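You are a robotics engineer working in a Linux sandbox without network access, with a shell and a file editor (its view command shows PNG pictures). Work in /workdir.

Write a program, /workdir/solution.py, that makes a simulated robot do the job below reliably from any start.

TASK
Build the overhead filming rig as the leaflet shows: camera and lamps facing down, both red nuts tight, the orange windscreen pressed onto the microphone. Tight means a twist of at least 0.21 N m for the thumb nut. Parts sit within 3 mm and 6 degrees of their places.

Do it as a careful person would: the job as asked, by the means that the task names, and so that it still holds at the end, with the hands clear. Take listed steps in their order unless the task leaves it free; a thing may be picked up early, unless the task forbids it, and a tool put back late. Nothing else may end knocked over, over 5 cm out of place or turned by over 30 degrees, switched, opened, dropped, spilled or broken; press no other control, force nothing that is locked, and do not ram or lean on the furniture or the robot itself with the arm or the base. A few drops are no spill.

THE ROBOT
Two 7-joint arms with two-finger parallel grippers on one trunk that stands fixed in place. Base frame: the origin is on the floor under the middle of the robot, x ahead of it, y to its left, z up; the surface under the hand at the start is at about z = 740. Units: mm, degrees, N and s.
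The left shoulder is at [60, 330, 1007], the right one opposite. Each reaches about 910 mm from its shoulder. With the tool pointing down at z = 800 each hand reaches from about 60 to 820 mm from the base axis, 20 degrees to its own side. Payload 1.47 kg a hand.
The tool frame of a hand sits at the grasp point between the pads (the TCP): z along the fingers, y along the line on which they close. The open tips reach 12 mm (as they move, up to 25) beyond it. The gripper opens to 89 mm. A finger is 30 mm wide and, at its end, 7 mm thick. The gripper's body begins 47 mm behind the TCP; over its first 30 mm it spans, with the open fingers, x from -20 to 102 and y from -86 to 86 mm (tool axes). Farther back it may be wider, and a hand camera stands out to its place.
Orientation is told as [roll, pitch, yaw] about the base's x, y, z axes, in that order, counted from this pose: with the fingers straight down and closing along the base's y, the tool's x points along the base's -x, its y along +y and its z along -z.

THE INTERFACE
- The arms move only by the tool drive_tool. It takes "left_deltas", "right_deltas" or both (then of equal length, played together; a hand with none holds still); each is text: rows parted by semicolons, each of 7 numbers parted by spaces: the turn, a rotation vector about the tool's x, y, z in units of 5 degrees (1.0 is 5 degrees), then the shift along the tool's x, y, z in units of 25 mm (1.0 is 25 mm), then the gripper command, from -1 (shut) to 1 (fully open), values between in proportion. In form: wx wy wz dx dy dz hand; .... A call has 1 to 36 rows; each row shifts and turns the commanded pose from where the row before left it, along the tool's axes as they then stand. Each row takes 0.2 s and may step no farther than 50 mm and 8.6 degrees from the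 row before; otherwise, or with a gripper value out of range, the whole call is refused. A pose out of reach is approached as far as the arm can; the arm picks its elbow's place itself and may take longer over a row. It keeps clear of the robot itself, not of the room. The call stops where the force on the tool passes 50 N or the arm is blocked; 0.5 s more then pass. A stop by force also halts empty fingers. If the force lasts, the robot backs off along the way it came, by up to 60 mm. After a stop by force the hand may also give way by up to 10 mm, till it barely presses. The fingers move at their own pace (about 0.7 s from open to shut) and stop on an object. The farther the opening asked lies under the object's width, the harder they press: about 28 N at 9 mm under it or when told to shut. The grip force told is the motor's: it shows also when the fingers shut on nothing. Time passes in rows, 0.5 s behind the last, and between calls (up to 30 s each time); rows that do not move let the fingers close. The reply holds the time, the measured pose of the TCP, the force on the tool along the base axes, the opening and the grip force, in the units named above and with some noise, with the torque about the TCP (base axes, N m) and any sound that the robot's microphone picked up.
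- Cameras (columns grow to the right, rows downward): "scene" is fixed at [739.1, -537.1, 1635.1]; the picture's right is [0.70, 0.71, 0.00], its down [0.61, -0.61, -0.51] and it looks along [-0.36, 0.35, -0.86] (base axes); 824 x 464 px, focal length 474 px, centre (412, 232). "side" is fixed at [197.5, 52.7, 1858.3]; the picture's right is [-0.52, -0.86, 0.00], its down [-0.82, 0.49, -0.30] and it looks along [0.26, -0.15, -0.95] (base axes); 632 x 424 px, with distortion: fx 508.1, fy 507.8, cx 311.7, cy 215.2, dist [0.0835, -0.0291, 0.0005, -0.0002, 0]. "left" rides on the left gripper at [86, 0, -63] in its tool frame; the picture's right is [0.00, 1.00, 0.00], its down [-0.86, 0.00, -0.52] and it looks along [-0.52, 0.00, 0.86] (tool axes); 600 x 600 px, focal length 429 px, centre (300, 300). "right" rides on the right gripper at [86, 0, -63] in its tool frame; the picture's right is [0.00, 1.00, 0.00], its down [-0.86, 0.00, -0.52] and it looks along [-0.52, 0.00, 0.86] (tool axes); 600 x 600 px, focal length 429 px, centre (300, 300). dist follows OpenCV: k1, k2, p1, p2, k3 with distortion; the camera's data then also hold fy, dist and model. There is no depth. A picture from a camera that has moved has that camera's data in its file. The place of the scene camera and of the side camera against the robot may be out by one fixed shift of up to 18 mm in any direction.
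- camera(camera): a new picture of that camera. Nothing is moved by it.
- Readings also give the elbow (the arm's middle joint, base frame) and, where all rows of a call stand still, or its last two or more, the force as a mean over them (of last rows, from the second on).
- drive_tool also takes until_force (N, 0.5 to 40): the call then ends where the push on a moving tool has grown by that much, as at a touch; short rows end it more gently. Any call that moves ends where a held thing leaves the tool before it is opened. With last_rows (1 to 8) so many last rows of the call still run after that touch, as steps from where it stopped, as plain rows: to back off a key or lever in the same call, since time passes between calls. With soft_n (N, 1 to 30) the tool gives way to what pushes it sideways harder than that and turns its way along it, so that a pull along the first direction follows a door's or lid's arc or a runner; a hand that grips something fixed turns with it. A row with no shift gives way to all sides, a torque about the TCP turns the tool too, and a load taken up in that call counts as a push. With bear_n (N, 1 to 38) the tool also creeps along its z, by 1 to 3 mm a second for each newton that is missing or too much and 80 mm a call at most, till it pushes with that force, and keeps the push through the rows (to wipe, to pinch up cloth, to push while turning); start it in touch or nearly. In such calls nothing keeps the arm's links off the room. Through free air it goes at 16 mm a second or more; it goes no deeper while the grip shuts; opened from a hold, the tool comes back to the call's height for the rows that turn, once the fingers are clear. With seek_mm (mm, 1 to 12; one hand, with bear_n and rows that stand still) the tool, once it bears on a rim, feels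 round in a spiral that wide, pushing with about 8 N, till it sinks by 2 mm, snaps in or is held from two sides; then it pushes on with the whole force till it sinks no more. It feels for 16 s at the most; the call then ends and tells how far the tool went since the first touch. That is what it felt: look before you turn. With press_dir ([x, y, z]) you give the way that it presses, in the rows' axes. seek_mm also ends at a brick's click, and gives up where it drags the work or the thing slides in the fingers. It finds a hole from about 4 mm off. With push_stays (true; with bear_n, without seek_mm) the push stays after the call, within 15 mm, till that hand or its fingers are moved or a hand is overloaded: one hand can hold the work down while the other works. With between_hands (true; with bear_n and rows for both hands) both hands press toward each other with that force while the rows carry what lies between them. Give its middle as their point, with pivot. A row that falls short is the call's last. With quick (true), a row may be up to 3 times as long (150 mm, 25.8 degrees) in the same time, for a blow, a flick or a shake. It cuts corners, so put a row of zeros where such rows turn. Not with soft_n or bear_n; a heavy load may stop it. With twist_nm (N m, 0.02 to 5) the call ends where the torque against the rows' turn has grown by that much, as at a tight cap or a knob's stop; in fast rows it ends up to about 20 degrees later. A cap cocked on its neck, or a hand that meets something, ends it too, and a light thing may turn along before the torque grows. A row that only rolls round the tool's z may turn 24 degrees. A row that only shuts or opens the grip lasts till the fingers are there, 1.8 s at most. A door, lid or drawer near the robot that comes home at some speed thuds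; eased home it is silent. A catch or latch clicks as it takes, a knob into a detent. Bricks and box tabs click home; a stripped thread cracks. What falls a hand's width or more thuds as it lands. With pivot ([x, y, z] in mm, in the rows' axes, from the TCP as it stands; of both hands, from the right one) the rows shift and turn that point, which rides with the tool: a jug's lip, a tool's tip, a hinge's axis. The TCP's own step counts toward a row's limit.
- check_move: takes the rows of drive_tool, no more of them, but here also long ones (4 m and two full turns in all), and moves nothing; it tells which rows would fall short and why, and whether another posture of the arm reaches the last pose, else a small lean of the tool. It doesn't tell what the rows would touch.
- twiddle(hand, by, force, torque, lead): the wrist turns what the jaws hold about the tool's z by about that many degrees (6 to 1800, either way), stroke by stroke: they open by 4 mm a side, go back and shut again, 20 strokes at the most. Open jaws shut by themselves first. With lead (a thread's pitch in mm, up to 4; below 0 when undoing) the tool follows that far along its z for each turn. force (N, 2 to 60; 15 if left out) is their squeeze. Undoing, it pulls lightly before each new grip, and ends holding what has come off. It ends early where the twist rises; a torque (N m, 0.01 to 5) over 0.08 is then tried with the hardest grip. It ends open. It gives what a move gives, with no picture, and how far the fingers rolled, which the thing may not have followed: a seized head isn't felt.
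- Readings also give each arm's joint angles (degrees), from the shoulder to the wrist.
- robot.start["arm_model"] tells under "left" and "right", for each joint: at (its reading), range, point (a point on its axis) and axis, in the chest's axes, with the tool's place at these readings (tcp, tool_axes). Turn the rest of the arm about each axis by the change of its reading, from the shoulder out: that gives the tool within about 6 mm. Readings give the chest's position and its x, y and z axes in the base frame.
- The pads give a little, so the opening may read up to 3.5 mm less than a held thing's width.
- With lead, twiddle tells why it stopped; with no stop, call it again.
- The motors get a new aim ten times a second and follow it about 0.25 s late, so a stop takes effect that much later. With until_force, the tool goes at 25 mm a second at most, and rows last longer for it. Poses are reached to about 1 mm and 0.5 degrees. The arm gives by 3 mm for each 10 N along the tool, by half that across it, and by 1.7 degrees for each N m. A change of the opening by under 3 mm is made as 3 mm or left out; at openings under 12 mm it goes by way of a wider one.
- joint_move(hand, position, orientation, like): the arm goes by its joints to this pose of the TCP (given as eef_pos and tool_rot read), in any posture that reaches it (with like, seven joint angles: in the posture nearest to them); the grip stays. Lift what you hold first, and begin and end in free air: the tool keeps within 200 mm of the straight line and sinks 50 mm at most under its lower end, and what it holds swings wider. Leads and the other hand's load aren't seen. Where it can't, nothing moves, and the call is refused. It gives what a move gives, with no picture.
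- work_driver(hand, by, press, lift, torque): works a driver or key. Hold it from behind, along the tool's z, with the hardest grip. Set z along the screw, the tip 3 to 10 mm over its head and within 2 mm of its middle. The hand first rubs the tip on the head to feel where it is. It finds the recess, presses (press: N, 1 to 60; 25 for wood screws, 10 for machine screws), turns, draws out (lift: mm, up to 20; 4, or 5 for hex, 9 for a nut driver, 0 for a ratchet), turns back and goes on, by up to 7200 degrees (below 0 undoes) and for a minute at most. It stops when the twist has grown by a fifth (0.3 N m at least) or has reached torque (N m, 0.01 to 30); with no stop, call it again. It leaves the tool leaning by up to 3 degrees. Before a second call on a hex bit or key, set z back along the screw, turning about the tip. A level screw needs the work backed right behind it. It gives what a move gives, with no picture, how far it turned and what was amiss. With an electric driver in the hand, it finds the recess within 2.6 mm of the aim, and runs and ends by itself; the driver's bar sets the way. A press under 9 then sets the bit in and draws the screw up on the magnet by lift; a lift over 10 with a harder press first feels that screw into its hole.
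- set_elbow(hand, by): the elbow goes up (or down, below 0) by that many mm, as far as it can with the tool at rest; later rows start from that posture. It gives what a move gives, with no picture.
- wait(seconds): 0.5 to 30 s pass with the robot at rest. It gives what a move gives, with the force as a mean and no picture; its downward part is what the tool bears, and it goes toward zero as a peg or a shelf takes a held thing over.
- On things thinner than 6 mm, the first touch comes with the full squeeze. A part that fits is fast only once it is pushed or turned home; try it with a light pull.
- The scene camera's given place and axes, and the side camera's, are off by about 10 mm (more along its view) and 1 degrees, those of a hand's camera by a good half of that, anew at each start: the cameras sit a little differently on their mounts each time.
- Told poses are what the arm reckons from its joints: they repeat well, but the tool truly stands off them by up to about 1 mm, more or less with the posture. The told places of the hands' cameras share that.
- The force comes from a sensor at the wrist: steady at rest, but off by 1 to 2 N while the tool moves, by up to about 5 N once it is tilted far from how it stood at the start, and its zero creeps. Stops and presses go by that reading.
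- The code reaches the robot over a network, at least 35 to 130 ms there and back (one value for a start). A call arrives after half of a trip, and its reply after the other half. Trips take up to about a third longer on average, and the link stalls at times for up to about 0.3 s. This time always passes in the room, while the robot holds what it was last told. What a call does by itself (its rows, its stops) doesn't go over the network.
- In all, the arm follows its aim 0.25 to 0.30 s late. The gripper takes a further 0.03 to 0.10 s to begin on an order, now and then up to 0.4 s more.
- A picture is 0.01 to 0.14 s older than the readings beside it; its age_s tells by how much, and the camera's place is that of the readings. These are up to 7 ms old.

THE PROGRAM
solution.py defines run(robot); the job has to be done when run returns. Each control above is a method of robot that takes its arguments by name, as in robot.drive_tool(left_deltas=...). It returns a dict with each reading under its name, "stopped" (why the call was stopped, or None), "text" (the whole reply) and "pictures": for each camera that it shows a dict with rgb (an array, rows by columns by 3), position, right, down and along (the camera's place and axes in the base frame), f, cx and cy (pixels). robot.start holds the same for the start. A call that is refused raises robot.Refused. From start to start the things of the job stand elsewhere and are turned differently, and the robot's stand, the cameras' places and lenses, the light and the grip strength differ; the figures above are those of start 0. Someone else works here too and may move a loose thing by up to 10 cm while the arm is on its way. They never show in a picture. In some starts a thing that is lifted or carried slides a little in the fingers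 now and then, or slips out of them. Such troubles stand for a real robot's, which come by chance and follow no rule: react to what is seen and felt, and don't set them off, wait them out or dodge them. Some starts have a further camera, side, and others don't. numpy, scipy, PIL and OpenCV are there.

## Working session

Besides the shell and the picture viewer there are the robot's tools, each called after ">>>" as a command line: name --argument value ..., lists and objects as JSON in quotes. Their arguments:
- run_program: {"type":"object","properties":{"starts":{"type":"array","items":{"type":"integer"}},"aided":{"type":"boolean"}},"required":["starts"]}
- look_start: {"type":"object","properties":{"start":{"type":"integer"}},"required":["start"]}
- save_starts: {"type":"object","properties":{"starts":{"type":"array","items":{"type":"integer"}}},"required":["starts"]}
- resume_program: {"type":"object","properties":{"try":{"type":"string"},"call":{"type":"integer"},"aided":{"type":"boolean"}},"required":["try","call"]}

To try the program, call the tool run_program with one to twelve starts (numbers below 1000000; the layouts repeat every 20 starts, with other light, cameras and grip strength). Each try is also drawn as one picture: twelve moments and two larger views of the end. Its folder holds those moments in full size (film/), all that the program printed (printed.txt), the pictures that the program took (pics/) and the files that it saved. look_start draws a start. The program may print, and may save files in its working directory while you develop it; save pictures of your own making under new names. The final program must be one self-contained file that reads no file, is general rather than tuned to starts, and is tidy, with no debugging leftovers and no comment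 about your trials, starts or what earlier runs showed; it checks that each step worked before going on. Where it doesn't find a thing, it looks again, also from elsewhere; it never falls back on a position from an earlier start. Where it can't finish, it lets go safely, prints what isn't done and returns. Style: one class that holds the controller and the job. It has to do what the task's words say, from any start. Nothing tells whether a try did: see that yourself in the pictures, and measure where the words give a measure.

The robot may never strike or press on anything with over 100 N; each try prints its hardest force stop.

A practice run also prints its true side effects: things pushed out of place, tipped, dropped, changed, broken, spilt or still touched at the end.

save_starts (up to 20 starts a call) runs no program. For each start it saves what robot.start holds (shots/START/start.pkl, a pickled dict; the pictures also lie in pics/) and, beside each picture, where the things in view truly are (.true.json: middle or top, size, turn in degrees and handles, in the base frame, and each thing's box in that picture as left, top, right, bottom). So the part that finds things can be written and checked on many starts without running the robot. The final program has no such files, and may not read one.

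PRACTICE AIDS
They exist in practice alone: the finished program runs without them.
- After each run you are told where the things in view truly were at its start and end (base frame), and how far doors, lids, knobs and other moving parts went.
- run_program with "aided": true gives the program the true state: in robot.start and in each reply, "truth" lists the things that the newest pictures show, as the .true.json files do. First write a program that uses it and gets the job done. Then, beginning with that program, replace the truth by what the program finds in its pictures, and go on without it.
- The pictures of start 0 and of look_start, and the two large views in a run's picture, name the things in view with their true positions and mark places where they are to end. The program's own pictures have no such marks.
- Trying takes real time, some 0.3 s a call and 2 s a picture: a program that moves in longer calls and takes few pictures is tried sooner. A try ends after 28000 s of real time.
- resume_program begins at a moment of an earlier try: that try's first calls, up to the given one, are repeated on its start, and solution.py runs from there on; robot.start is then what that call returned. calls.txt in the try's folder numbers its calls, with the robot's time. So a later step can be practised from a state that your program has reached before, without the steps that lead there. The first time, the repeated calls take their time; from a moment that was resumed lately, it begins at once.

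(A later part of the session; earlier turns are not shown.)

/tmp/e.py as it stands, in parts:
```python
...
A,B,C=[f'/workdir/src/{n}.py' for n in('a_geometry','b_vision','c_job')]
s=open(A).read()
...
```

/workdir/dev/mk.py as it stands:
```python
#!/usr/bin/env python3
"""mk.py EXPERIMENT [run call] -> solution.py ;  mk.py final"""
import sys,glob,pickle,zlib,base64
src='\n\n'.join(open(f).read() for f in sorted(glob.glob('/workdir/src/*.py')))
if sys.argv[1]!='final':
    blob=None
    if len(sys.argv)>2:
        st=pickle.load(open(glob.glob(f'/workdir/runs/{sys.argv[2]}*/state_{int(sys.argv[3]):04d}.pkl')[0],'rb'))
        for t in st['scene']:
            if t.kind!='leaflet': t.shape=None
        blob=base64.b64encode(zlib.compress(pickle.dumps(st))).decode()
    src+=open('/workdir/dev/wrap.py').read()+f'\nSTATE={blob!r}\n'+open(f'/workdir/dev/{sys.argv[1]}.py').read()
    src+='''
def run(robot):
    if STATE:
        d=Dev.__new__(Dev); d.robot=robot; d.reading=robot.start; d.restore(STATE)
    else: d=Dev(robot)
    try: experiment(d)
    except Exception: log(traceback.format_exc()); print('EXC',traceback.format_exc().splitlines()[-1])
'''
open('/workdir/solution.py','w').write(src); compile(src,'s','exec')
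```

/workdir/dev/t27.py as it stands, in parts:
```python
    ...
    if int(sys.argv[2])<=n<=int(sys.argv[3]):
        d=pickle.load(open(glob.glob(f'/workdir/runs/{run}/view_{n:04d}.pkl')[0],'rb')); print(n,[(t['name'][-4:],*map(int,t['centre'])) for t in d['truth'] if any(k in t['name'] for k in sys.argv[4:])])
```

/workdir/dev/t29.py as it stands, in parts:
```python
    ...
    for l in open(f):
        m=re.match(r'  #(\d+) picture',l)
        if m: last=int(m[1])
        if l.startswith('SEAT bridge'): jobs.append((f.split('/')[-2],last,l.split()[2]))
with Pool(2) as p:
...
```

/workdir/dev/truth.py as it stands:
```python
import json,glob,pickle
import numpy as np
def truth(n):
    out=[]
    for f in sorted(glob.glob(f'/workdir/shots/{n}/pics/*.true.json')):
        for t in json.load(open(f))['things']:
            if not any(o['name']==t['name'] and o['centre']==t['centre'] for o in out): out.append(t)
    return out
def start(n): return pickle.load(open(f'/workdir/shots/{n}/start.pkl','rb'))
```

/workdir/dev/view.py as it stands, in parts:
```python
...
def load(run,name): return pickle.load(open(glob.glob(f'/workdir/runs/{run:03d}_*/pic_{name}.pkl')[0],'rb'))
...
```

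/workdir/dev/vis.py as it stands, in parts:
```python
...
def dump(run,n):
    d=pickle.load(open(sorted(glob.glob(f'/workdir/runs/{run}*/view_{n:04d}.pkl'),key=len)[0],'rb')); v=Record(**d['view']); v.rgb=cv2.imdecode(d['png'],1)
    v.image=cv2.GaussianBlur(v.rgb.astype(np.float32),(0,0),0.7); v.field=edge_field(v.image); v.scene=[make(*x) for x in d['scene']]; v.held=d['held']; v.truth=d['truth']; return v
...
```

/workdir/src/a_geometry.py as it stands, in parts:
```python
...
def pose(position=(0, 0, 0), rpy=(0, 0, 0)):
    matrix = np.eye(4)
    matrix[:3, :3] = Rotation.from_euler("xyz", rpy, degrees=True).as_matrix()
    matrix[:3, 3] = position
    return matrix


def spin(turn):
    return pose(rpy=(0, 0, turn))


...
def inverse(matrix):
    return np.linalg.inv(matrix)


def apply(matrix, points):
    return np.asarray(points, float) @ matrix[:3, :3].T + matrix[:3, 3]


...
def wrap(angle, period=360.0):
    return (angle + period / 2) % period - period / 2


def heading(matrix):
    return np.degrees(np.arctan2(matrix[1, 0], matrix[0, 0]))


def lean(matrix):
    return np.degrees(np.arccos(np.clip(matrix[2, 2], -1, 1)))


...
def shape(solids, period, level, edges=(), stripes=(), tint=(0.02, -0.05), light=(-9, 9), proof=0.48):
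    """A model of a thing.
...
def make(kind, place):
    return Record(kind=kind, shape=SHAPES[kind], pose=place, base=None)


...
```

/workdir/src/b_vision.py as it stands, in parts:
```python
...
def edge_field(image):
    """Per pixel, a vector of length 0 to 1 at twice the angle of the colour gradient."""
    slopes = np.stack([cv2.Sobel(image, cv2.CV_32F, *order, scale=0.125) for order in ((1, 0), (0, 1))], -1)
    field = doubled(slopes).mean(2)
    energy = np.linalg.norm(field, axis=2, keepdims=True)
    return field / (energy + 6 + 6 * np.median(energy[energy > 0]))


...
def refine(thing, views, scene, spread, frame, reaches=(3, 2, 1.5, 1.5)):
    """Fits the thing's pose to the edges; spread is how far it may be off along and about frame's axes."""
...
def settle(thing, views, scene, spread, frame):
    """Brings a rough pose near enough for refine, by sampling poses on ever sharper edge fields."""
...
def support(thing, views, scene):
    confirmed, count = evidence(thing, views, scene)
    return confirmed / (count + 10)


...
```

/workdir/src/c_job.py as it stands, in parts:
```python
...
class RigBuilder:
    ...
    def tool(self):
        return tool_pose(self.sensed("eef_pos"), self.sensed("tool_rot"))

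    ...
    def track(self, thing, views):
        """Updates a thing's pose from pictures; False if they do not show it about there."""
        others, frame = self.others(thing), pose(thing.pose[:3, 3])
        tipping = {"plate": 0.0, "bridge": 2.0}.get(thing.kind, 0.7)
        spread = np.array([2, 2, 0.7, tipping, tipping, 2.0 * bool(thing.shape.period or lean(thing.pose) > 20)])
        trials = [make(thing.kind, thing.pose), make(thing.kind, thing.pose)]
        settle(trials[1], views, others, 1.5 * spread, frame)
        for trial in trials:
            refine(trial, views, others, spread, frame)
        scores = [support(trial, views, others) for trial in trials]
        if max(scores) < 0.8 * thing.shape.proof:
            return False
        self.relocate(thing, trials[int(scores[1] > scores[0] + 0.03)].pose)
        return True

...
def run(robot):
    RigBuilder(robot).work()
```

```bash
cd /workdir && cat dev/off.py | head -30 && python3 - <<'E'
import pickle,glob
f=sorted(glob.glob('/workdir/runs/029_start103/view_*.pkl'))[-8]
import sys
exec(open('/workdir/dev/off.py').read())
d=pickle.load(open(f,'rb')); print(d.keys(), d['view'].keys(), [t for t in d['truth'] if 'bridge' in t['name']])
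for r in sorted(glob.glob('/workdir/runs/0[234]*')):
    fs=sorted(glob.glob(r+'/view_*.pkl'))
    if fs and r[-13:-10]>='026' or fs:
        d=pickle.load(open(fs[-1],'rb')); print(r.split('/')[-1],len(fs),bool(d['truth']),end=' | ')
E
grep -B4 -A1 -E "^track bridge" runs/029_start103/log.txt | cut -c1-150 | sed -n 6,30p
```

```text
# offline harness: loads all of src and gives a builder without a robot
import sys,pickle,glob,time,json
sys.path.insert(0,'/workdir/dev')
exec(open('/workdir/dev/vis.py').read()); exec(open('/workdir/src/c_job.py').read())
from truth import truth as shot_truth
def builder(s=0):
    return RigBuilder(Record(start=pickle.load(open(f'/workdir/shots/{s}/start.pkl','rb')),Refused=RuntimeError))
dict_keys(['png', 'view', 'scene', 'held', 'truth']) dict_keys(['tool', 'camera', 'focal', 'centre', 'width', 'grey', 'n']) [{'name': 'camera bridge', 'centre': [635.0, 50.0, 924.0], 'size': [286.0, 54.0, 17.0], 'yaw': -177.0, 'tilt': 0, 'foot_top_z': [916.0, 933.0]}]
020_start0 10 True | 021_start0 5 True | 023_start0 18 True | 024_start1 69 True | 024_start10 71 True | 024_start2 40 True | 024_start3 23 True | 024_start4 57 True | 024_start5 46 True | 024_start6 71 True | 024_start7 72 True | 025_start12 93 True | 025_start13 99 True | 025_start14 93 True | 025_start15 95 True | 025_start16 105 True | 025_start9 100 True | 026_start40 69 False | 026_start42 72 False | 026_start43 47 False | 026_start44 69 False | 026_start45 73 False | 026_start48 75 False | 026_start49 70 False | 026_start51 73 False | 026_start52 69 False | 026_start57 73 False | 026_start58 50 False | 026_start59 63 False | 027_start30 70 True | 027_start37 69 True | 027_start41 69 True | 027_start43 91 True | 027_start46 77 True | 027_start47 69 True | 027_start58 70 True | 027_start59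 69 True | 028_start20 131 True | 028_start21 327 True | 028_start22 92 True | 028_start23 238 True | 028_start24 181 True | 028_start26 7 True | 028_start27 275 True | 028_start28 54 True | 028_start29 190 True | 028_start31 157 True | 028_start32 268 True | 028_start33 97 True | 029_start100 69 True | 029_start101 69 True | 029_start102 72 True | 029_start103 75 True | 029_start104 70 True | 029_start105 89 True | 029_start107 73 True | 029_start108 69 True | 029_start109 72 True | 029_start110 72 True | 029_start111 87 True | 029_start26 69 True | 032_start103 8 True | 033_start112 194 True | 033_start113 112 True | 033_start114 193 True | 033_start115 152 True | 033_start116 153 True | 033_start117 127 True | 033_start118 160 True | 033_start119 168 True | 033_start120 159 True | 033_start121 170 True | 033_start122 282 True | 033_start126 196 True | 034_start114 4 True | 038_start201 45 True | 038_start250006 45 True | 039_start201 45 True | 039_start203 48 True | 039_start206 45 True | 039_start210 46 True | 039_start216 45 True | 039_start250006 45 True | 039_start7018 45 True | 039_start730015 53 True | 041_start309 53 True | 041_start310 47 True | 041_start316 58 True | 041_start318 47 True | 044_start309 15 True |   #197 t330.7 l drive1  p[495.9, 447.5, 817.9] [0.6, 0.2, -100.1] e[ 0.3 -0.8 -0.1] F[-0.7, 0.0, 0.1] T[0.0, -0.09, 0.0] w81.2 J[-14, 9, 0, 132, 0, 37
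--
  #233 t389.4 l joint  p[731.0, 54.5, 997.6] [0.3, 29.5, -177.0] e[0.2 0.2 1.3] F[-0.7, 0.4, -0.3] T[-0.07, -0.09, -0.02] w28.0 J[26, 32, -1, 77, -18,
  #235 picture
hold nut 0.32 0.45 d[ 0.8 -0.2 -0.4] r[-0.1  0.4  0.1] vs truth [-0.2 -0.  -1.2] tilt 0/1
track plate True [0.77, 0.77] [633.9  74.2 756.4] [   0.     0.  -177.7] moved [ 0.5 -0.2 -0. ] [-0.  -0.  -0.1] vs truth [ 0.9 -0.8  0.4] tilt 0/0
track bridge True [0.67, 0.69] [635.5  49.5 916. ] [ 0.2 -0.2  2.7] moved [-0.3 -0.   0.1] [ 0.2 -0.4 -0. ] vs truth [ 0.4 -0.6  0.6] tilt 0/0
  #236 t395.3 l drive5 {'until_force': 10} p[756.7, 54.1, 977.8] [0.2, 29.4, -177.5] e[ 0.2 -0.7 -0.9] F[-0.4, 0.5, -0.3] T[-0.09, -0.05, -0.02] w28.0
--
  #391 t767.4 r joint  p[490.0, 31.4, 990.9] [-0.1, 8.7, -147.4] e[-0.2  1.  -0.5] F[0.1, -0.1, 1.0] T[0.01, 0.01, 0.01] w27.6 J[39, 10, 0, 102, -1, 5
  #393 picture
hold nut 0.59 0.59 d[ 0.  -0.  -0.1] r[-0.  0. -0.] vs truth [-0.9 -0.7 -1.6] tilt 1/1
track plate True [0.78, 0.78] [633.9  75.5 756.4] [   0.     0.  -177.6] moved [ 0.1  1.3 -0. ] [-0.   0.   0.1] vs truth [0.9 0.5 0.4] tilt 0/0
track bridge True [0.32, 0.85] [634.7  49.1 916.3] [-0.1 -0.3  3.5] moved [-0.9 -1.7  0.3] [-0.2 -0.2  0.6] vs truth [-0.3  1.1 -0.1] tilt 0/0
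  #394 t772.9 r drive5 {'until_force': 10} p[511.1, 40.5, 972.9] [0.4, 8.4, -146.7] e[ 0.6 -1.6  0.6] F[0.1, -0.2, -0.4] T[0.02, 0.0, 0.01] w27.6 J[39
--
  #468 t980.7 r joint  p[678.1, 44.2, 997.9] [0.2, 23.4, -161.4] e[ 0.3 -0.3  0.8] F[-0.4, -1.0, -0.4] T[0.11, -0.07, 0.04] w42.0 J[32, 33, 0, 72, -8,
  #470 picture
hold diffuser 0.77 0.77 d[-0.2 -0.1  0.1] r[-0.1  0.  -0. ] vs truth [ 0.3  0.2 -0.8] tilt 0/0
track plate True [0.87, 0.87] [634.2  75.  756. ] [   0.     0.  -177.6] moved [ 0.2 -0.5 -0.4] [ 0.  0. -0.] vs truth [1.2 0.  0. ] tilt 0/0
track bridge True [0.71, 0.82] [634.9  49.9 915.2] [-0.2 -0.2  2.9] moved [-0.   1.3 -0.7] [-0.2  0.1 -0.6] vs truth [-0.1 -0.1 -0.2] tilt 0/0
  #471 t985.9 r drive5 {'until_force': 10} p[700.9, 53.0, 976.6] [0.3, 23.3, -161.9] e[-0.7  0.5 -0.2] F[0.0, -0.4, -0.5] T[0.04, -0.04, 0.03] w42.0 J
--
  #494 t1018.3 r joint  p[542.9, 57.5, 991.4] [0.3, -0.1, 153.1] e[-0.4 -0.1 -0.4] F[-0.4, -0.2, -0.7] T[0.02, -0.05, 0.01] w41.6 J[38, 30, 0, 71, 0, 
  #496 picture
```

```bash
cd /workdir && cat > dev/t44.py <<'E'
# seat errors on the fitted bridge, for several spreads of the tracking
exec(open('/workdir/dev/off.py').read())
import re
from multiprocessing import Pool
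cv2.setNumThreads(1)
VAR=[(0.7,2.0),(0.7,0.3),(0.3,0.3),(0.3,0.1)]
def load(run,n):
    d=pickle.load(open(f'{run}/view_{n:04d}.pkl','rb')); v=Record(**d['view'])
    v.image=cv2.GaussianBlur(cv2.imdecode(d['png'],1).astype(np.float32),(0,0),.7); v.field=edge_field(v.image); return d,v
def track(thing,views,others,z,tipping):
    frame=pose(thing.pose[:3,3]); spread=np.array([2,2,z,tipping,tipping,2.0])
    trials=[make(thing.kind,thing.pose),make(thing.kind,thing.pose)]
    settle(trials[1],views,others,1.5*spread,frame)
    for t in trials: refine(t,views,others,spread,frame)
    sc=[support(t,views,others) for t in trials]
    if max(sc)>=.8*thing.shape.proof: thing.pose=trials[int(sc[1]>sc[0]+.03)].pose
    return max(sc)
def one(run):
    seq=[];n=None;fitted_=False;plate=False
    for l in open(run+'/log.txt'):
        m=re.match(r'  #(\d+) picture',l)
        if m: n=int(m[1]); plate=False
        if l.startswith('SEAT bridge'): fitted_=True
        if l.startswith('PLAN bridge'): fitted_=False; seq=[]
        if l.startswith('track plate True'): plate=True
        if l.startswith('track bridge') and fitted_: seq.append((n,plate))
    out=[];rel=None
    for n,pl in seq:
        d,v=load(run,n); T=[t for t in d['truth'] or [] if 'bridge' in t['name']]
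        scene=[make(k,p) for k,p in d['scene']]; P=[t for t in scene if t.kind=='plate'][0]; B=[t for t in scene if t.kind=='bridge'][0]
        if not T or not d['held'] or abs(T[0]['centre'][2]-924)>1.5: continue
        H=min([t for t in scene if t.kind==d['held'][0]],key=lambda t:np.linalg.norm(t.pose[:2,3]-v.tool[:2,3]) if False else 0)
        # the held part's pose as in the hand
        cands=[t for t in scene if t.kind==d['held'][0] and t.pose[2,3]<900]
        if cands: H=max(cands,key=lambda t:t.pose[2,3]); H.pose=v.tool@d['held'][1]
        if rel is None: rel=[inverse(P.pose)@B.pose for _ in VAR]
        before=P.pose
        if pl:
            track(P,[v],[t for t in scene if t is not P],.7,0.)
            for t in scene:
                if t is not P and t is not H and abs((inverse(before)@t.pose)[0,3])<150 and abs((inverse(before)@t.pose)[1,3])<100: t.pose=P.pose@inverse(before)@t.pose
        TP=pose((*T[0]['centre'][:2],916),(0,0,T[0]['yaw']))
        if abs(wrap(heading(TP)-heading(B.pose)))>90: TP=TP@spin(180)
        xs={'nut':(125,-125),'diffuser':(70,-70),'camera':(0,)}[d['held'][0]]
        x=min(xs,key=lambda x:np.linalg.norm((apply(TP,(x,0,8))-v.tool[:3,3])[:2]))
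        row=[]
        for i,(z,tip) in enumerate(VAR):
            B.pose=P.pose@rel[i]; s=track(B,[v],[t for t in scene if t is not B],z,tip); rel[i]=inverse(P.pose)@B.pose
            e=apply(B.pose,(x,0,8))-apply(TP,(x,0,8)); h=(inverse(TP)[:3,:3]@e)
            row.append((*h,lean(B.pose),s))
        out.append((run.split('/')[-1],n,d['held'][0],np.array(row)))
    return out
runs=[r for p in ('027','029','033','039','041') for r in sorted(glob.glob(f'/workdir/runs/{p}_*')) if glob.glob(r+'/log.txt')]
with Pool(2) as p: res=[o for os_ in p.imap(one,runs) for o in os_]
pickle.dump(res,open('/tmp/t44.pkl','wb'))
for kind in ('nut','diffuser','camera'):
    A=np.array([o[3] for o in res if o[2]==kind]); print(kind,len(A))
    for i,var in enumerate(VAR):
        a=A[:,i]; print('  ',var,'along rms %.2f max %.1f | across rms %.2f max %.1f | z mean %.2f sd %.2f min %.1f max %.1f | lean max %.1f | support mean %.2f min %.2f'%(np.sqrt((a[:,0]**2).mean()),abs(a[:,0]).max(),np.sqrt((a[:,1]**2).mean()),abs(a[:,1]).max(),a[:,2].mean(),a[:,2].std(),a[:,2].min(),a[:,2].max(),a[:,3].max(),a[:,4].mean(),a[:,4].min()))
E
time OMP_NUM_THREADS=1 timeout 570 python3 dev/t44.py
```

```text
nut 86
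   (0.7, 2.0) along rms 0.52 max 1.7 | across rms 0.81 max 2.6 | z mean -0.39 sd 0.73 min -4.5 max 0.9 | lean max 2.2 | support mean 0.81 min 0.68
   (0.7, 0.3) along rms 0.51 max 1.6 | across rms 0.82 max 2.5 | z mean -0.28 sd 0.45 min -1.8 max 0.7 | lean max 0.5 | support mean 0.81 min 0.69
   (0.3, 0.3) along rms 0.49 max 1.5 | across rms 0.81 max 2.5 | z mean -0.27 sd 0.46 min -1.8 max 0.7 | lean max 0.6 | support mean 0.81 min 0.68
   (0.3, 0.1) along rms 0.48 max 1.2 | across rms 0.82 max 2.4 | z mean -0.22 sd 0.48 min -1.8 max 0.8 | lean max 0.4 | support mean 0.80 min 0.65
diffuser 62
   (0.7, 2.0) along rms 0.58 max 1.9 | across rms 0.54 max 2.0 | z mean -0.08 sd 0.46 min -1.5 max 0.8 | lean max 7.1 | support mean 0.80 min 0.57
   (0.7, 0.3) along rms 0.54 max 1.4 | across rms 0.50 max 1.2 | z mean -0.06 sd 0.49 min -1.6 max 1.5 | lean max 0.7 | support mean 0.81 min 0.70
   (0.3, 0.3) along rms 0.53 max 1.4 | across rms 0.51 max 1.2 | z mean -0.12 sd 0.41 min -1.4 max 1.1 | lean max 0.8 | support mean 0.81 min 0.70
   (0.3, 0.1) along rms 0.54 max 1.4 | across rms 0.51 max 1.2 | z mean -0.14 sd 0.42 min -1.5 max 0.7 | lean max 0.4 | support mean 0.80 min 0.69
camera 31
   (0.7, 2.0) along rms 0.60 max 1.4 | across rms 0.51 max 1.0 | z mean 0.22 sd 0.64 min -1.2 max 2.4 | lean max 3.5 | support mean 0.70 min 0.56
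   (0.7, 0.3) along rms 0.61 max 1.4 | across rms 0.52 max 1.0 | z mean 0.14 sd 0.59 min -1.3 max 1.9 | lean max 0.8 | support mean 0.70 min 0.52
   (0.3, 0.3) along rms 0.62 max 1.5 | across rms 0.52 max 1.0 | z mean 0.01 sd 0.51 min -1.2 max 1.0 | lean max 0.7 | support mean 0.70 min 0.52
   (0.3, 0.1) along rms 0.61 max 1.5 | across rms 0.52 max 1.0 | z mean -0.01 sd 0.51 min -1.5 max 1.0 | lean max 0.3 | support mean 0.70 min 0.52
real	0m57.504s
user	1m42.897s
sys	0m0.886s
```

```bash
cd /workdir && python3 - <<'E'
p='src/c_job.py'; s=open(p).read()
old='''tipping = {"plate": 0.0, "bridge": 2.0}.get(thing.kind, 0.7)'''
new='''tipping = {"plate": 0.0, "bridge": 0.3 if thing.base else 2.0}.get(thing.kind, 0.7)'''
assert s.count(old)==1; open(p,'w').write(s.replace(old,new))
E
OMP_NUM_THREADS=1 timeout 550 python3 dev/t43.py | tail -5; python3 dev/mk.py final && awk 'length>120' solution.py | wc -l && diff solution.py bak/solution_053.py
```

```text
seat [774.2 112.3 924. ]
263 True [653.3  73.2 756.2] [774.4 112.8 923.9] True seat [774.3 112.1 923.4] lean 0.34
275 True [653.3  73.3 756. ] [774.4 112.1 923.3] True seat [773.5 113.1 923.6] lean 0.61
287 True [653.3  72.8 755.6] [773.5 112.6 923.2] True seat [774.1 112.7 922.9] lean 0.7
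355 True [653.2  73.1 755.5] [773.9 113.1 922.9] True seat [773.5 113.3 923.3] lean 0.56
0
1158c1158
<         tipping = {"plate": 0.0, "bridge": 0.3 if thing.base else 2.0}.get(thing.kind, 0.7)
---
>         tipping = {"plate": 0.0, "bridge": 2.0}.get(thing.kind, 0.7)
```

>>> run_program --starts '[600,625,646,668,690,711,732,754,776,797,819,838]'

```text
start 600: the program ran to its end; ended at 924 s after 601 calls; force stops 0; side effects: none; picture: runs/054_start600/film.png
truly, at the start (base frame, mm): filming plate middle [450.0, -28.0, 764.0], turned -176.0 degrees; camera bridge middle [477.0, 367.0, 757.0], turned 1.0 degrees; square post middle [519.0, 210.0, 833.0], turned -89.0 degrees; lamp diffuser middle [383.0, -296.0, 756.0], turned -85.0 degrees; puck lamp middle [488.0, -287.0, 764.0], turned -85.0 degrees; square post middle [521.0, 145.0, 833.0], turned -89.0 degrees; lamp diffuser middle [390.0, -371.0, 756.0], turned -85.0 degrees; puck lamp middle [494.0, -362.0, 764.0], turned -85.0 degrees; video camera middle [285.0, -324.0, 765.0], turned -85.0 degrees; camera battery middle [295.0, -439.0, 759.0], turned -85.0 degrees; sound recorder middle [449.0, -441.0, 770.0], turned 5.0 degrees; microphone middle [431.0, 143.0, 784.0], turned -89.0 degrees; thumb nut middle [294.0, 210.0, 752.0], turned -89.0 degrees; thumb nut middle [296.0, 142.0, 752.0], turned -89.0 degrees; microphone windscreen middle [379.0, 207.0, 761.0], turned -89.0 degrees; camera tray middle [395.0, -370.0, 748.0], turned -85.0 degrees
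truly, at the end (base frame, mm): filming plate middle [450.0, -28.0, 764.0], turned -176.0 degrees; camera bridge middle [453.0, -53.0, 924.0], turned -176.0 degrees; square post middle [328.0, -62.0, 845.0], turned -87.0 degrees; lamp diffuser middle [523.0, -49.0, 920.0], turned -95.0 degrees; puck lamp middle [522.0, -49.0, 937.0], turned -117.0 degrees; square post middle [577.0, -44.0, 845.0], turned -88.0 degrees; lamp diffuser middle [383.0, -57.0, 920.0], turned -76.0 degrees; puck lamp middle [383.0, -58.0, 937.0], turned -142.0 degrees; video camera middle [453.0, -53.0, 933.0], turned 4.0 degrees; camera battery middle [453.0, -53.0, 957.0], turned 4.0 degrees; sound recorder middle [540.0, 48.0, 782.0], turned 4.0 degrees; microphone middle [346.0, 35.0, 796.0], turned -101.0 degrees; thumb nut middle [328.0, -62.0, 932.0], turned -58.0 degrees; thumb nut middle [577.0, -44.0, 932.0], turned -150.0 degrees; microphone windscreen middle [346.0, 35.0, 836.0], turned 156.0 degrees; camera tray middle [395.0, -370.0, 748.0], turned -85.0 degrees
The rig is built.

start 625: the program ran to its end; ended at 1040 s after 670 calls; force stops 0; side effects: none; picture: runs/054_start625/film.png
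truly, at the start (base frame, mm): filming plate middle [501.0, 27.0, 764.0], turned -97.0 degrees; camera bridge middle [556.0, 458.0, 761.0], turned 158.0 degrees; square post middle [605.0, 308.0, 833.0], turned -91.0 degrees; lamp diffuser middle [495.0, -235.0, 756.0], turned -87.0 degrees; puck lamp middle [600.0, -229.0, 764.0], turned -87.0 degrees; square post middle [604.0, 243.0, 833.0], turned -91.0 degrees; lamp diffuser middle [499.0, -309.0, 756.0], turned -87.0 degrees; puck lamp middle [604.0, -304.0, 764.0], turned -87.0 degrees; video camera middle [396.0, -259.0, 765.0], turned -87.0 degrees; camera battery middle [402.0, -374.0, 759.0], turned -87.0 degrees; sound recorder middle [556.0, -382.0, 770.0], turned 3.0 degrees; microphone middle [514.0, 245.0, 784.0], turned -91.0 degrees; thumb nut middle [380.0, 318.0, 752.0], turned -91.0 degrees; thumb nut middle [379.0, 250.0, 752.0], turned -91.0 degrees; microphone windscreen middle [465.0, 311.0, 761.0], turned -91.0 degrees; camera tray middle [504.0, -309.0, 748.0], turned -87.0 degrees
truly, at the end (base frame, mm): filming plate middle [501.0, 27.0, 764.0], turned -97.0 degrees; camera bridge middle [525.0, 24.0, 924.0], turned 83.0 degrees; square post middle [510.0, -100.0, 845.0], turned -99.0 degrees; lamp diffuser middle [534.0, 94.0, 920.0], turned 11.0 degrees; puck lamp middle [534.0, 94.0, 937.0], turned -144.0 degrees; square post middle [542.0, 148.0, 845.0], turned -98.0 degrees; lamp diffuser middle [517.0, -45.0, 920.0], turned 101.0 degrees; puck lamp middle [518.0, -45.0, 937.0], turned 11.0 degrees; video camera middle [525.0, 24.0, 933.0], turned -97.0 degrees; camera battery middle [525.0, 25.0, 957.0], turned 83.0 degrees; sound recorder middle [444.0, 130.0, 782.0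], turned 83.0 degrees; microphone middle [419.0, -63.0, 796.0], turned -67.0 degrees; thumb nut middle [510.0, -100.0, 932.0], turned 93.0 degrees; thumb nut middle [542.0, 148.0, 932.0], turned 124.0 degrees; microphone windscreen middle [419.0, -63.0, 836.0], turned -158.0 degrees; frame tray middle [496.0, 330.0, 754.0], turned -91.0 degrees
Trying again, as the post slipped in the fingers.
Trying again, as the diffuser is no longer where it was.
The rig is built.

start 646: the program ran to its end; ended at 1024 s after 653 calls; force stops 0; side effects: none; picture: runs/054_start646/film.png
truly, at the start (base frame, mm): filming plate middle [543.0, -91.0, 764.0], turned 1.0 degrees; camera bridge middle [628.0, 309.0, 763.0], turned -30.0 degrees; square post middle [667.0, 167.0, 833.0], turned -94.0 degrees; lamp diffuser middle [542.0, -275.0, 756.0], turned -89.0 degrees; puck lamp middle [646.0, -273.0, 764.0], turned -89.0 degrees; square post middle [663.0, 103.0, 833.0], turned -94.0 degrees; lamp diffuser middle [543.0, -350.0, 756.0], turned -89.0 degrees; puck lamp middle [648.0, -348.0, 764.0], turned -89.0 degrees; video camera middle [442.0, -296.0, 765.0], turned -89.0 degrees; camera battery middle [444.0, -411.0, 759.0], turned -89.0 degrees; sound recorder middle [597.0, -424.0, 770.0], turned 1.0 degrees; microphone middle [573.0, 108.0, 784.0], turned -94.0 degrees; thumb nut middle [442.0, 186.0, 752.0], turned -94.0 degrees; thumb nut middle [438.0, 118.0, 752.0], turned -94.0 degrees; microphone windscreen middle [527.0, 176.0, 761.0], turned -94.0 degrees; camera tray middle [548.0, -350.0, 748.0], turned -89.0 degrees
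truly, at the end (base frame, mm): filming plate middle [543.0, -91.0, 764.0], turned 1.0 degrees; camera bridge middle [544.0, -67.0, 924.0], turned -179.0 degrees; square post middle [418.0, -68.0, 845.0], turned -1.0 degrees; lamp diffuser middle [614.0, -66.0, 920.0], turned -149.0 degrees; puck lamp middle [614.0, -66.0, 937.0], turned -161.0 degrees; square post middle [668.0, -65.0, 845.0], turned -91.0 degrees; lamp diffuser middle [474.0, -68.0, 920.0], turned -93.0 degrees; puck lamp middle [474.0, -67.0, 937.0], turned -45.0 degrees; video camera middle [544.0, -67.0, 933.0], turned -179.0 degrees; camera battery middle [544.0, -66.0, 957.0], turned 1.0 degrees; sound recorder middle [449.0, -163.0, 782.0], turned 1.0 degrees; microphone middle [644.0, -160.0, 796.0], turned -165.0 degrees; thumb nut middle [418.0, -68.0, 932.0], turned -97.0 degrees; thumb nut middle [668.0, -65.0, 932.0], turned -53.0 degrees; microphone windscreen middle [644.0, -160.0, 836.0], turned -126.0 degrees; camera tray middle [548.0, -350.0, 748.0], turned -89.0 degrees
Trying again, as the post slipped in the fingers.
Trying again, as the lamp is no longer where it was.
The rig is built.

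start 668: the program ran to its end; ended at 928 s after 595 calls; force stops 0; side effects: none; picture: runs/054_start668/film.png
truly, at the start (base frame, mm): filming plate middle [629.0, -73.0, 764.0], turned -93.0 degrees; camera bridge middle [552.0, 353.0, 761.0], turned 1.0 degrees; square post middle [709.0, 211.0, 833.0], turned -89.0 degrees; lamp diffuser middle [598.0, -315.0, 756.0], turned -89.0 degrees; puck lamp middle [703.0, -312.0, 764.0], turned -89.0 degrees; square post middle [710.0, 146.0, 833.0], turned -89.0 degrees; lamp diffuser middle [600.0, -390.0, 756.0], turned -89.0 degrees; puck lamp middle [705.0, -387.0, 764.0], turned -89.0 degrees; video camera middle [499.0, -337.0, 765.0], turned -89.0 degrees; camera battery middle [502.0, -452.0, 759.0], turned -89.0 degrees; sound recorder middle [655.0, -463.0, 770.0], turned 1.0 degrees; microphone middle [620.0, 144.0, 784.0], turned -89.0 degrees; thumb nut middle [484.0, 211.0, 752.0], turned -89.0 degrees; thumb nut middle [485.0, 143.0, 752.0], turned -89.0 degrees; microphone windscreen middle [569.0, 208.0, 761.0], turned -89.0 degrees; frame tray middle [598.0, 229.0, 754.0], turned -89.0 degrees
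truly, at the end (base frame, mm): filming plate middle [629.0, -73.0, 764.0], turned -93.0 degrees; camera bridge middle [655.0, -74.0, 924.0], turned -93.0 degrees; square post middle [648.0, -199.0, 845.0], turned -4.0 degrees; lamp diffuser middle [659.0, -3.0, 920.0], turned 24.0 degrees; puck lamp middle [659.0, -4.0, 937.0], turned -78.0 degrees; square post middle [660.0, 51.0, 845.0], turned -94.0 degrees; lamp diffuser middle [652.0, -144.0, 920.0], turned -61.0 degrees; puck lamp middle [652.0, -144.0, 937.0], turned 26.0 degrees; video camera middle [655.0, -73.0, 933.0], turned 87.0 degrees; camera battery middle [655.0, -73.0, 957.0], turned 87.0 degrees; sound recorder middle [564.0, 26.0, 782.0], turned 87.0 degrees; microphone middle [554.0, -169.0, 796.0], turned -92.0 degrees; thumb nut middle [648.0, -199.0, 932.0], turned 174.0 degrees; thumb nut middle [660.0, 51.0, 932.0], turned 52.0 degrees; microphone windscreen middle [554.0, -169.0, 837.0], turned 148.0 degrees; camera tray middle [605.0, -390.0, 748.0], turned -89.0 degrees
Trying again, as the bridge is no longer where it was.
The rig is built.

start 690: the program ran to its end; ended at 1085 s after 705 calls; force stops 0; side effects: none; picture: runs/054_start690/film.png
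truly, at the start (base frame, mm): filming plate middle [624.0, 115.0, 764.0], turned -179.0 degrees; camera bridge middle [586.0, 502.0, 764.0], turned -9.0 degrees; square post middle [599.0, 378.0, 833.0], turned -92.0 degrees; lamp diffuser middle [487.0, -187.0, 756.0], turned -87.0 degrees; puck lamp middle [592.0, -182.0, 764.0], turned -87.0 degrees; square post middle [597.0, 313.0, 833.0], turned -92.0 degrees; lamp diffuser middle [491.0, -262.0, 756.0], turned -87.0 degrees; puck lamp middle [596.0, -257.0, 764.0], turned -87.0 degrees; video camera middle [388.0, -211.0, 765.0], turned -87.0 degrees; camera battery middle [393.0, -326.0, 759.0], turned -87.0 degrees; sound recorder middle [547.0, -334.0, 770.0], turned 3.0 degrees; microphone middle [507.0, 317.0, 784.0], turned -92.0 degrees; thumb nut middle [375.0, 392.0, 752.0], turned -92.0 degrees; thumb nut middle [372.0, 324.0, 752.0], turned -92.0 degrees; microphone windscreen middle [459.0, 384.0, 761.0], turned -92.0 degrees; camera tray middle [496.0, -262.0, 748.0], turned -87.0 degrees
truly, at the end (base frame, mm): filming plate middle [624.0, 115.0, 764.0], turned -179.0 degrees; camera bridge middle [624.0, 90.0, 924.0], turned -179.0 degrees; square post middle [499.0, 87.0, 845.0], turned -180.0 degrees; lamp diffuser middle [695.0, 93.0, 920.0], turned -11.0 degrees; puck lamp middle [695.0, 93.0, 937.0], turned -11.0 degrees; square post middle [749.0, 92.0, 845.0], turned -90.0 degrees; lamp diffuser middle [555.0, 89.0, 920.0], turned -147.0 degrees; puck lamp middle [555.0, 89.0, 937.0], turned 138.0 degrees; video camera middle [625.0, 90.0, 933.0], turned 1.0 degrees; camera battery middle [625.0, 90.0, 957.0], turned 1.0 degrees; sound recorder middle [717.0, 187.0, 782.0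], turned 1.0 degrees; microphone middle [522.0, 183.0, 796.0], turned -29.0 degrees; thumb nut middle [499.0, 87.0, 932.0], turned -65.0 degrees; thumb nut middle [749.0, 92.0, 932.0], turned 162.0 degrees; microphone windscreen middle [522.0, 183.0, 836.0], turned -75.0 degrees; frame tray middle [490.0, 402.0, 754.0], turned -92.0 degrees
The rig is built.

start 711: the program ran to its end; ended at 968 s after 606 calls; force stops 0; side effects: none; picture: runs/054_start711/film.png
truly, at the start (base frame, mm): filming plate middle [526.0, 63.0, 764.0], turned -89.0 degrees; camera bridge middle [678.0, 382.0, 757.0], turned -94.0 degrees; square post middle [606.0, 396.0, 833.0], turned -94.0 degrees; lamp diffuser middle [501.0, -195.0, 756.0], turned -89.0 degrees; puck lamp middle [606.0, -194.0, 764.0], turned -89.0 degrees; square post middle [602.0, 331.0, 833.0], turned -94.0 degrees; lamp diffuser middle [502.0, -270.0, 756.0], turned -89.0 degrees; puck lamp middle [607.0, -269.0, 764.0], turned -89.0 degrees; video camera middle [402.0, -217.0, 765.0], turned -89.0 degrees; camera battery middle [403.0, -332.0, 759.0], turned -89.0 degrees; sound recorder middle [556.0, -344.0, 770.0], turned 1.0 degrees; microphone middle [512.0, 337.0, 784.0], turned -94.0 degrees; thumb nut middle [382.0, 415.0, 752.0], turned -94.0 degrees; thumb nut middle [378.0, 347.0, 752.0], turned -94.0 degrees; microphone windscreen middle [467.0, 405.0, 761.0], turned -94.0 degrees; camera tray middle [507.0, -270.0, 748.0], turned -89.0 degrees
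truly, at the end (base frame, mm): filming plate middle [526.0, 63.0, 764.0], turned -89.0 degrees; camera bridge middle [552.0, 63.0, 924.0], turned -89.0 degrees; square post middle [549.0, 188.0, 845.0], turned -90.0 degrees; lamp diffuser middle [553.0, -6.0, 920.0], turned 62.0 degrees; puck lamp middle [554.0, -6.0, 937.0], turned -43.0 degrees; square post middle [554.0, -61.0, 845.0], turned -90.0 degrees; lamp diffuser middle [550.0, 133.0, 920.0], turned 47.0 degrees; puck lamp middle [550.0, 133.0, 937.0], turned -15.0 degrees; video camera middle [552.0, 64.0, 933.0], turned -89.0 degrees; camera battery middle [552.0, 63.0, 957.0], turned 91.0 degrees; sound recorder middle [454.0, 157.0, 782.0], turned 91.0 degrees; microphone middle [458.0, -39.0, 796.0], turned -177.0 degrees; thumb nut middle [549.0, 188.0, 932.0], turned -151.0 degrees; thumb nut middle [554.0, -61.0, 932.0], turned -95.0 degrees; microphone windscreen middle [458.0, -39.0, 836.0], turned -138.0 degrees; frame tray middle [498.0, 423.0, 754.0], turned -94.0 degrees
Trying again, as the fingers missed the nut.
The rig is built.

start 732: the program ran to its end; ended at 1005 s after 589 calls; force stops 0; side effects: none; picture: runs/054_start732/film.png
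truly, at the start (base frame, mm): filming plate middle [585.0, -38.0, 764.0], turned -94.0 degrees; camera bridge middle [523.0, 399.0, 763.0], turned -24.0 degrees; square post middle [655.0, 263.0, 833.0], turned -92.0 degrees; lamp diffuser middle [553.0, -274.0, 756.0], turned -92.0 degrees; puck lamp middle [658.0, -278.0, 764.0], turned -92.0 degrees; square post middle [653.0, 198.0, 833.0], turned -92.0 degrees; lamp diffuser middle [550.0, -349.0, 756.0], turned -92.0 degrees; puck lamp middle [655.0, -353.0, 764.0], turned -92.0 degrees; video camera middle [452.0, -290.0, 765.0], turned -92.0 degrees; camera battery middle [448.0, -405.0, 759.0], turned -92.0 degrees; sound recorder middle [601.0, -426.0, 770.0], turned -2.0 degrees; microphone middle [563.0, 201.0, 784.0], turned -92.0 degrees; thumb nut middle [431.0, 275.0, 752.0], turned -92.0 degrees; thumb nut middle [428.0, 207.0, 752.0], turned -92.0 degrees; microphone windscreen middle [515.0, 267.0, 761.0], turned -92.0 degrees; camera tray middle [555.0, -349.0, 748.0], turned -92.0 degrees
truly, at the end (base frame, mm): filming plate middle [585.0, -38.0, 764.0], turned -94.0 degrees; camera bridge middle [611.0, -40.0, 924.0], turned -94.0 degrees; square post middle [601.0, -165.0, 845.0], turned -6.0 degrees; lamp diffuser middle [617.0, 30.0, 920.0], turned 39.0 degrees; puck lamp middle [617.0, 30.0, 937.0], turned -112.0 degrees; square post middle [620.0, 84.0, 845.0], turned 174.0 degrees; lamp diffuser middle [607.0, -109.0, 920.0], turned 54.0 degrees; puck lamp middle [607.0, -109.0, 937.0], turned -129.0 degrees; video camera middle [611.0, -40.0, 933.0], turned -94.0 degrees; camera battery middle [612.0, -39.0, 957.0], turned 86.0 degrees; sound recorder middle [523.0, 62.0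, 782.0], turned 85.0 degrees; microphone middle [508.0, -133.0, 796.0], turned 177.0 degrees; thumb nut middle [601.0, -165.0, 932.0], turned 142.0 degrees; thumb nut middle [620.0, 84.0, 932.0], turned -10.0 degrees; microphone windscreen middle [508.0, -133.0, 836.0], turned -156.0 degrees; camera tray middle [555.0, -349.0, 748.0], turned -92.0 degrees
The rig is built.

start 754: the program ran to its end; ended at 1066 s after 638 calls; force stops 0; side effects: none; picture: runs/054_start754/film.png
truly, at the start (base frame, mm): filming plate middle [443.0, 30.0, 764.0], turned -83.0 degrees; camera bridge middle [548.0, 417.0, 763.0], turned 179.0 degrees; square post middle [563.0, 313.0, 833.0], turned -99.0 degrees; lamp diffuser middle [441.0, -225.0, 756.0], turned -86.0 degrees; puck lamp middle [546.0, -218.0, 764.0], turned -86.0 degrees; square post middle [554.0, 249.0, 833.0], turned -99.0 degrees; lamp diffuser middle [445.0, -299.0, 756.0], turned -86.0 degrees; puck lamp middle [550.0, -293.0, 764.0], turned -86.0 degrees; video camera middle [342.0, -251.0, 765.0], turned -86.0 degrees; camera battery middle [349.0, -366.0, 759.0], turned -86.0 degrees; sound recorder middle [503.0, -371.0, 770.0], turned 4.0 degrees; microphone middle [465.0, 262.0, 784.0], turned -99.0 degrees; thumb nut middle [342.0, 352.0, 752.0], turned -99.0 degrees; thumb nut middle [331.0, 285.0, 752.0], turned -99.0 degrees; microphone windscreen middle [425.0, 334.0, 761.0], turned -99.0 degrees; camera tray middle [450.0, -299.0, 748.0], turned -86.0 degrees
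truly, at the end (base frame, mm): filming plate middle [443.0, 30.0, 764.0], turned -84.0 degrees; camera bridge middle [468.0, 32.0, 924.0], turned 97.0 degrees; square post middle [454.0, 157.0, 845.0], turned -175.0 degrees; lamp diffuser middle [477.0, -37.0, 920.0], turned -97.0 degrees; puck lamp middle [477.0, -37.0, 937.0], turned -64.0 degrees; square post middle [482.0, -91.0, 845.0], turned -84.0 degrees; lamp diffuser middle [460.0, 102.0, 920.0], turned 115.0 degrees; puck lamp middle [461.0, 102.0, 937.0], turned -65.0 degrees; video camera middle [468.0, 33.0, 933.0], turned -83.0 degrees; camera battery middle [468.0, 32.0, 957.0], turned 97.0 degrees; sound recorder middle [363.0, 117.0, 782.0], turned 96.0 degrees; microphone middle [385.0, -77.0, 796.0], turned -172.0 degrees; thumb nut middle [454.0, 157.0, 932.0], turned -38.0 degrees; thumb nut middle [482.0, -91.0, 932.0], turned -157.0 degrees; microphone windscreen middle [385.0, -77.0, 836.0], turned 162.0 degrees; frame tray middle [458.0, 349.0, 754.0], turned -99.0 degrees
Trying again, as the fingers missed the diffuser.
The rig is built.

start 776: the program ran to its end; ended at 1038 s after 620 calls; force stops 0; side effects: none; picture: runs/054_start776/film.png
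truly, at the start (base frame, mm): filming plate middle [512.0, 66.0, 764.0], turned -86.0 degrees; camera bridge middle [508.0, 504.0, 763.0], turned 179.0 degrees; square post middle [560.0, 378.0, 833.0], turned -82.0 degrees; lamp diffuser middle [453.0, -168.0, 756.0], turned -90.0 degrees; puck lamp middle [558.0, -168.0, 764.0], turned -90.0 degrees; square post middle [569.0, 314.0, 833.0], turned -82.0 degrees; lamp diffuser middle [453.0, -243.0, 756.0], turned -90.0 degrees; puck lamp middle [558.0, -243.0, 764.0], turned -90.0 degrees; video camera middle [353.0, -188.0, 765.0], turned -90.0 degrees; camera battery middle [353.0, -303.0, 759.0], turned -90.0 degrees; sound recorder middle [506.0, -318.0, 770.0], turned 0.0 degrees; microphone middle [480.0, 301.0, 784.0], turned -82.0 degrees; thumb nut middle [336.0, 351.0, 752.0], turned -82.0 degrees; thumb nut middle [346.0, 284.0, 752.0], turned -82.0 degrees; microphone windscreen middle [421.0, 358.0, 761.0], turned -82.0 degrees; camera tray middle [458.0, -243.0, 748.0], turned -90.0 degrees
truly, at the end (base frame, mm): filming plate middle [512.0, 66.0, 764.0], turned -86.0 degrees; camera bridge middle [537.0, 68.0, 924.0], turned 94.0 degrees; square post middle [528.0, 193.0, 845.0], turned -87.0 degrees; lamp diffuser middle [543.0, -1.0, 920.0], turned 5.0 degrees; puck lamp middle [543.0, -1.0, 937.0], turned -114.0 degrees; square post middle [546.0, -57.0, 845.0], turned -177.0 degrees; lamp diffuser middle [532.0, 139.0, 920.0], turned -100.0 degrees; puck lamp middle [532.0, 139.0, 937.0], turned 3.0 degrees; video camera middle [537.0, 68.0, 933.0], turned -86.0 degrees; camera battery middle [538.0, 67.0, 957.0], turned -86.0 degrees; sound recorder middle [436.0, 156.0, 782.0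], turned 94.0 degrees; microphone middle [449.0, -38.0, 796.0], turned -72.0 degrees; thumb nut middle [528.0, 193.0, 932.0], turned 87.0 degrees; thumb nut middle [546.0, -57.0, 932.0], turned -110.0 degrees; microphone windscreen middle [448.0, -38.0, 837.0], turned -49.0 degrees; frame tray middle [448.0, 382.0, 754.0], turned -82.0 degrees
The rig is built.

start 797: the program ran to its end; ended at 1170 s after 684 calls; force stops 0; side effects: none; picture: runs/054_start797/film.png
truly, at the start (base frame, mm): filming plate middle [591.0, -108.0, 764.0], turned 166.0 degrees; camera bridge middle [566.0, 339.0, 764.0], turned 1.0 degrees; square post middle [710.0, 242.0, 833.0], turned -89.0 degrees; lamp diffuser middle [600.0, -325.0, 756.0], turned -89.0 degrees; puck lamp middle [705.0, -324.0, 764.0], turned -89.0 degrees; square post middle [711.0, 177.0, 833.0], turned -89.0 degrees; lamp diffuser middle [601.0, -400.0, 756.0], turned -89.0 degrees; puck lamp middle [706.0, -399.0, 764.0], turned -89.0 degrees; video camera middle [500.0, -346.0, 765.0], turned -89.0 degrees; camera battery middle [501.0, -461.0, 759.0], turned -89.0 degrees; sound recorder middle [654.0, -475.0, 770.0], turned 1.0 degrees; microphone middle [621.0, 175.0, 784.0], turned -89.0 degrees; thumb nut middle [484.0, 243.0, 752.0], turned -89.0 degrees; thumb nut middle [486.0, 175.0, 752.0], turned -89.0 degrees; microphone windscreen middle [570.0, 240.0, 761.0], turned -89.0 degrees; camera tray middle [606.0, -400.0, 748.0], turned -89.0 degrees
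truly, at the end (base frame, mm): filming plate middle [591.0, -108.0, 764.0], turned 166.0 degrees; camera bridge middle [585.0, -132.0, 924.0], turned 166.0 degrees; square post middle [463.0, -102.0, 845.0], turned 164.0 degrees; lamp diffuser middle [653.0, -149.0, 920.0], turned -58.0 degrees; puck lamp middle [653.0, -149.0, 937.0], turned -89.0 degrees; square post middle [706.0, -163.0, 845.0], turned -15.0 degrees; lamp diffuser middle [517.0, -116.0, 920.0], turned -12.0 degrees; puck lamp middle [518.0, -116.0, 937.0], turned 98.0 degrees; video camera middle [586.0, -132.0, 933.0], turned -14.0 degrees; camera battery middle [585.0, -132.0, 957.0], turned -13.0 degrees; sound recorder middle [700.0, -63.0, 782.0], turned -14.0 degrees; microphone middle [511.0, -16.0, 796.0], turned -165.0 degrees; thumb nut middle [463.0, -102.0, 932.0], turned 178.0 degrees; thumb nut middle [706.0, -162.0, 932.0], turned 178.0 degrees; microphone windscreen middle [511.0, -16.0, 836.0], turned 31.0 degrees; camera tray middle [606.0, -400.0, 748.0], turned -89.0 degrees
Trying again, as the lamp slipped in the fingers.
The rig is built.

start 819: the program ran to its end; ended at 974 s after 598 calls; force stops 0; side effects: none; picture: runs/054_start819/film.png
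truly, at the start (base frame, mm): filming plate middle [626.0, -27.0, 764.0], turned -94.0 degrees; camera bridge middle [683.0, 398.0, 763.0], turned 13.0 degrees; square post middle [702.0, 260.0, 833.0], turned -90.0 degrees; lamp diffuser middle [600.0, -256.0, 756.0], turned -89.0 degrees; puck lamp middle [705.0, -255.0, 764.0], turned -89.0 degrees; square post middle [702.0, 195.0, 833.0], turned -90.0 degrees; lamp diffuser middle [600.0, -331.0, 756.0], turned -89.0 degrees; puck lamp middle [705.0, -330.0, 764.0], turned -89.0 degrees; video camera middle [500.0, -277.0, 765.0], turned -89.0 degrees; camera battery middle [501.0, -392.0, 759.0], turned -89.0 degrees; sound recorder middle [654.0, -406.0, 770.0], turned 1.0 degrees; microphone middle [612.0, 195.0, 784.0], turned -90.0 degrees; thumb nut middle [477.0, 264.0, 752.0], turned -90.0 degrees; thumb nut middle [477.0, 196.0, 752.0], turned -90.0 degrees; microphone windscreen middle [562.0, 259.0, 761.0], turned -90.0 degrees; camera tray middle [605.0, -331.0, 748.0], turned -89.0 degrees
truly, at the end (base frame, mm): filming plate middle [626.0, -27.0, 764.0], turned -94.0 degrees; camera bridge middle [651.0, -28.0, 924.0], turned -94.0 degrees; square post middle [642.0, -153.0, 845.0], turned -6.0 degrees; lamp diffuser middle [656.0, 42.0, 920.0], turned -3.0 degrees; puck lamp middle [657.0, 42.0, 937.0], turned -126.0 degrees; square post middle [659.0, 96.0, 845.0], turned -95.0 degrees; lamp diffuser middle [647.0, -98.0, 920.0], turned -108.0 degrees; puck lamp middle [648.0, -98.0, 937.0], turned -21.0 degrees; video camera middle [652.0, -28.0, 933.0], turned -94.0 degrees; camera battery middle [652.0, -28.0, 957.0], turned 85.0 degrees; sound recorder middle [563.0, 73.0, 782.0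], turned 85.0 degrees; microphone middle [548.0, -121.0, 796.0], turned -64.0 degrees; thumb nut middle [642.0, -153.0, 932.0], turned -111.0 degrees; thumb nut middle [659.0, 96.0, 932.0], turned 39.0 degrees; microphone windscreen middle [548.0, -121.0, 837.0], turned -124.0 degrees; camera tray middle [605.0, -331.0, 748.0], turned -89.0 degrees
The rig is built.

start 838: the program ran to its end; ended at 1112 s after 696 calls; force stops 0; side effects: none; picture: runs/054_start838/film.png
truly, at the start (base frame, mm): filming plate middle [652.0, 74.0, 764.0], turned 7.0 degrees; camera bridge middle [575.0, 453.0, 763.0], turned 178.0 degrees; square post middle [727.0, 320.0, 833.0], turned -90.0 degrees; lamp diffuser middle [594.0, -254.0, 756.0], turned -88.0 degrees; puck lamp middle [698.0, -250.0, 764.0], turned -88.0 degrees; square post middle [727.0, 255.0, 833.0], turned -90.0 degrees; lamp diffuser middle [596.0, -329.0, 756.0], turned -88.0 degrees; puck lamp middle [701.0, -325.0, 764.0], turned -88.0 degrees; video camera middle [494.0, -277.0, 765.0], turned -88.0 degrees; camera battery middle [498.0, -392.0, 759.0], turned -88.0 degrees; sound recorder middle [651.0, -402.0, 770.0], turned 2.0 degrees; microphone middle [637.0, 256.0, 784.0], turned -90.0 degrees; thumb nut middle [502.0, 327.0, 752.0], turned -90.0 degrees; thumb nut middle [502.0, 259.0, 752.0], turned -90.0 degrees; microphone windscreen middle [587.0, 321.0, 761.0], turned -90.0 degrees; frame tray middle [617.0, 341.0, 754.0], turned -90.0 degrees
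truly, at the end (base frame, mm): filming plate middle [652.0, 74.0, 764.0], turned 7.0 degrees; camera bridge middle [650.0, 99.0, 924.0], turned 7.0 degrees; square post middle [525.0, 84.0, 845.0], turned -174.0 degrees; lamp diffuser middle [720.0, 108.0, 920.0], turned -5.0 degrees; puck lamp middle [720.0, 109.0, 937.0], turned -7.0 degrees; square post middle [773.0, 114.0, 845.0], turned -84.0 degrees; lamp diffuser middle [581.0, 91.0, 920.0], turned -155.0 degrees; puck lamp middle [581.0, 91.0, 937.0], turned 10.0 degrees; video camera middle [650.0, 99.0, 933.0], turned -173.0 degrees; camera battery middle [650.0, 99.0, 957.0], turned 7.0 degrees; sound recorder middle [567.0, -7.0, 782.0], turned 7.0 degrees; microphone middle [760.0, 17.0, 796.0], turned -158.0 degrees; thumb nut middle [525.0, 84.0, 932.0], turned -85.0 degrees; thumb nut middle [773.0, 115.0, 932.0], turned -56.0 degrees; microphone windscreen middle [760.0, 17.0, 836.0], turned -161.0 degrees; camera tray middle [601.0, -328.0, 748.0], turned -88.0 degrees
The rig is built.
```

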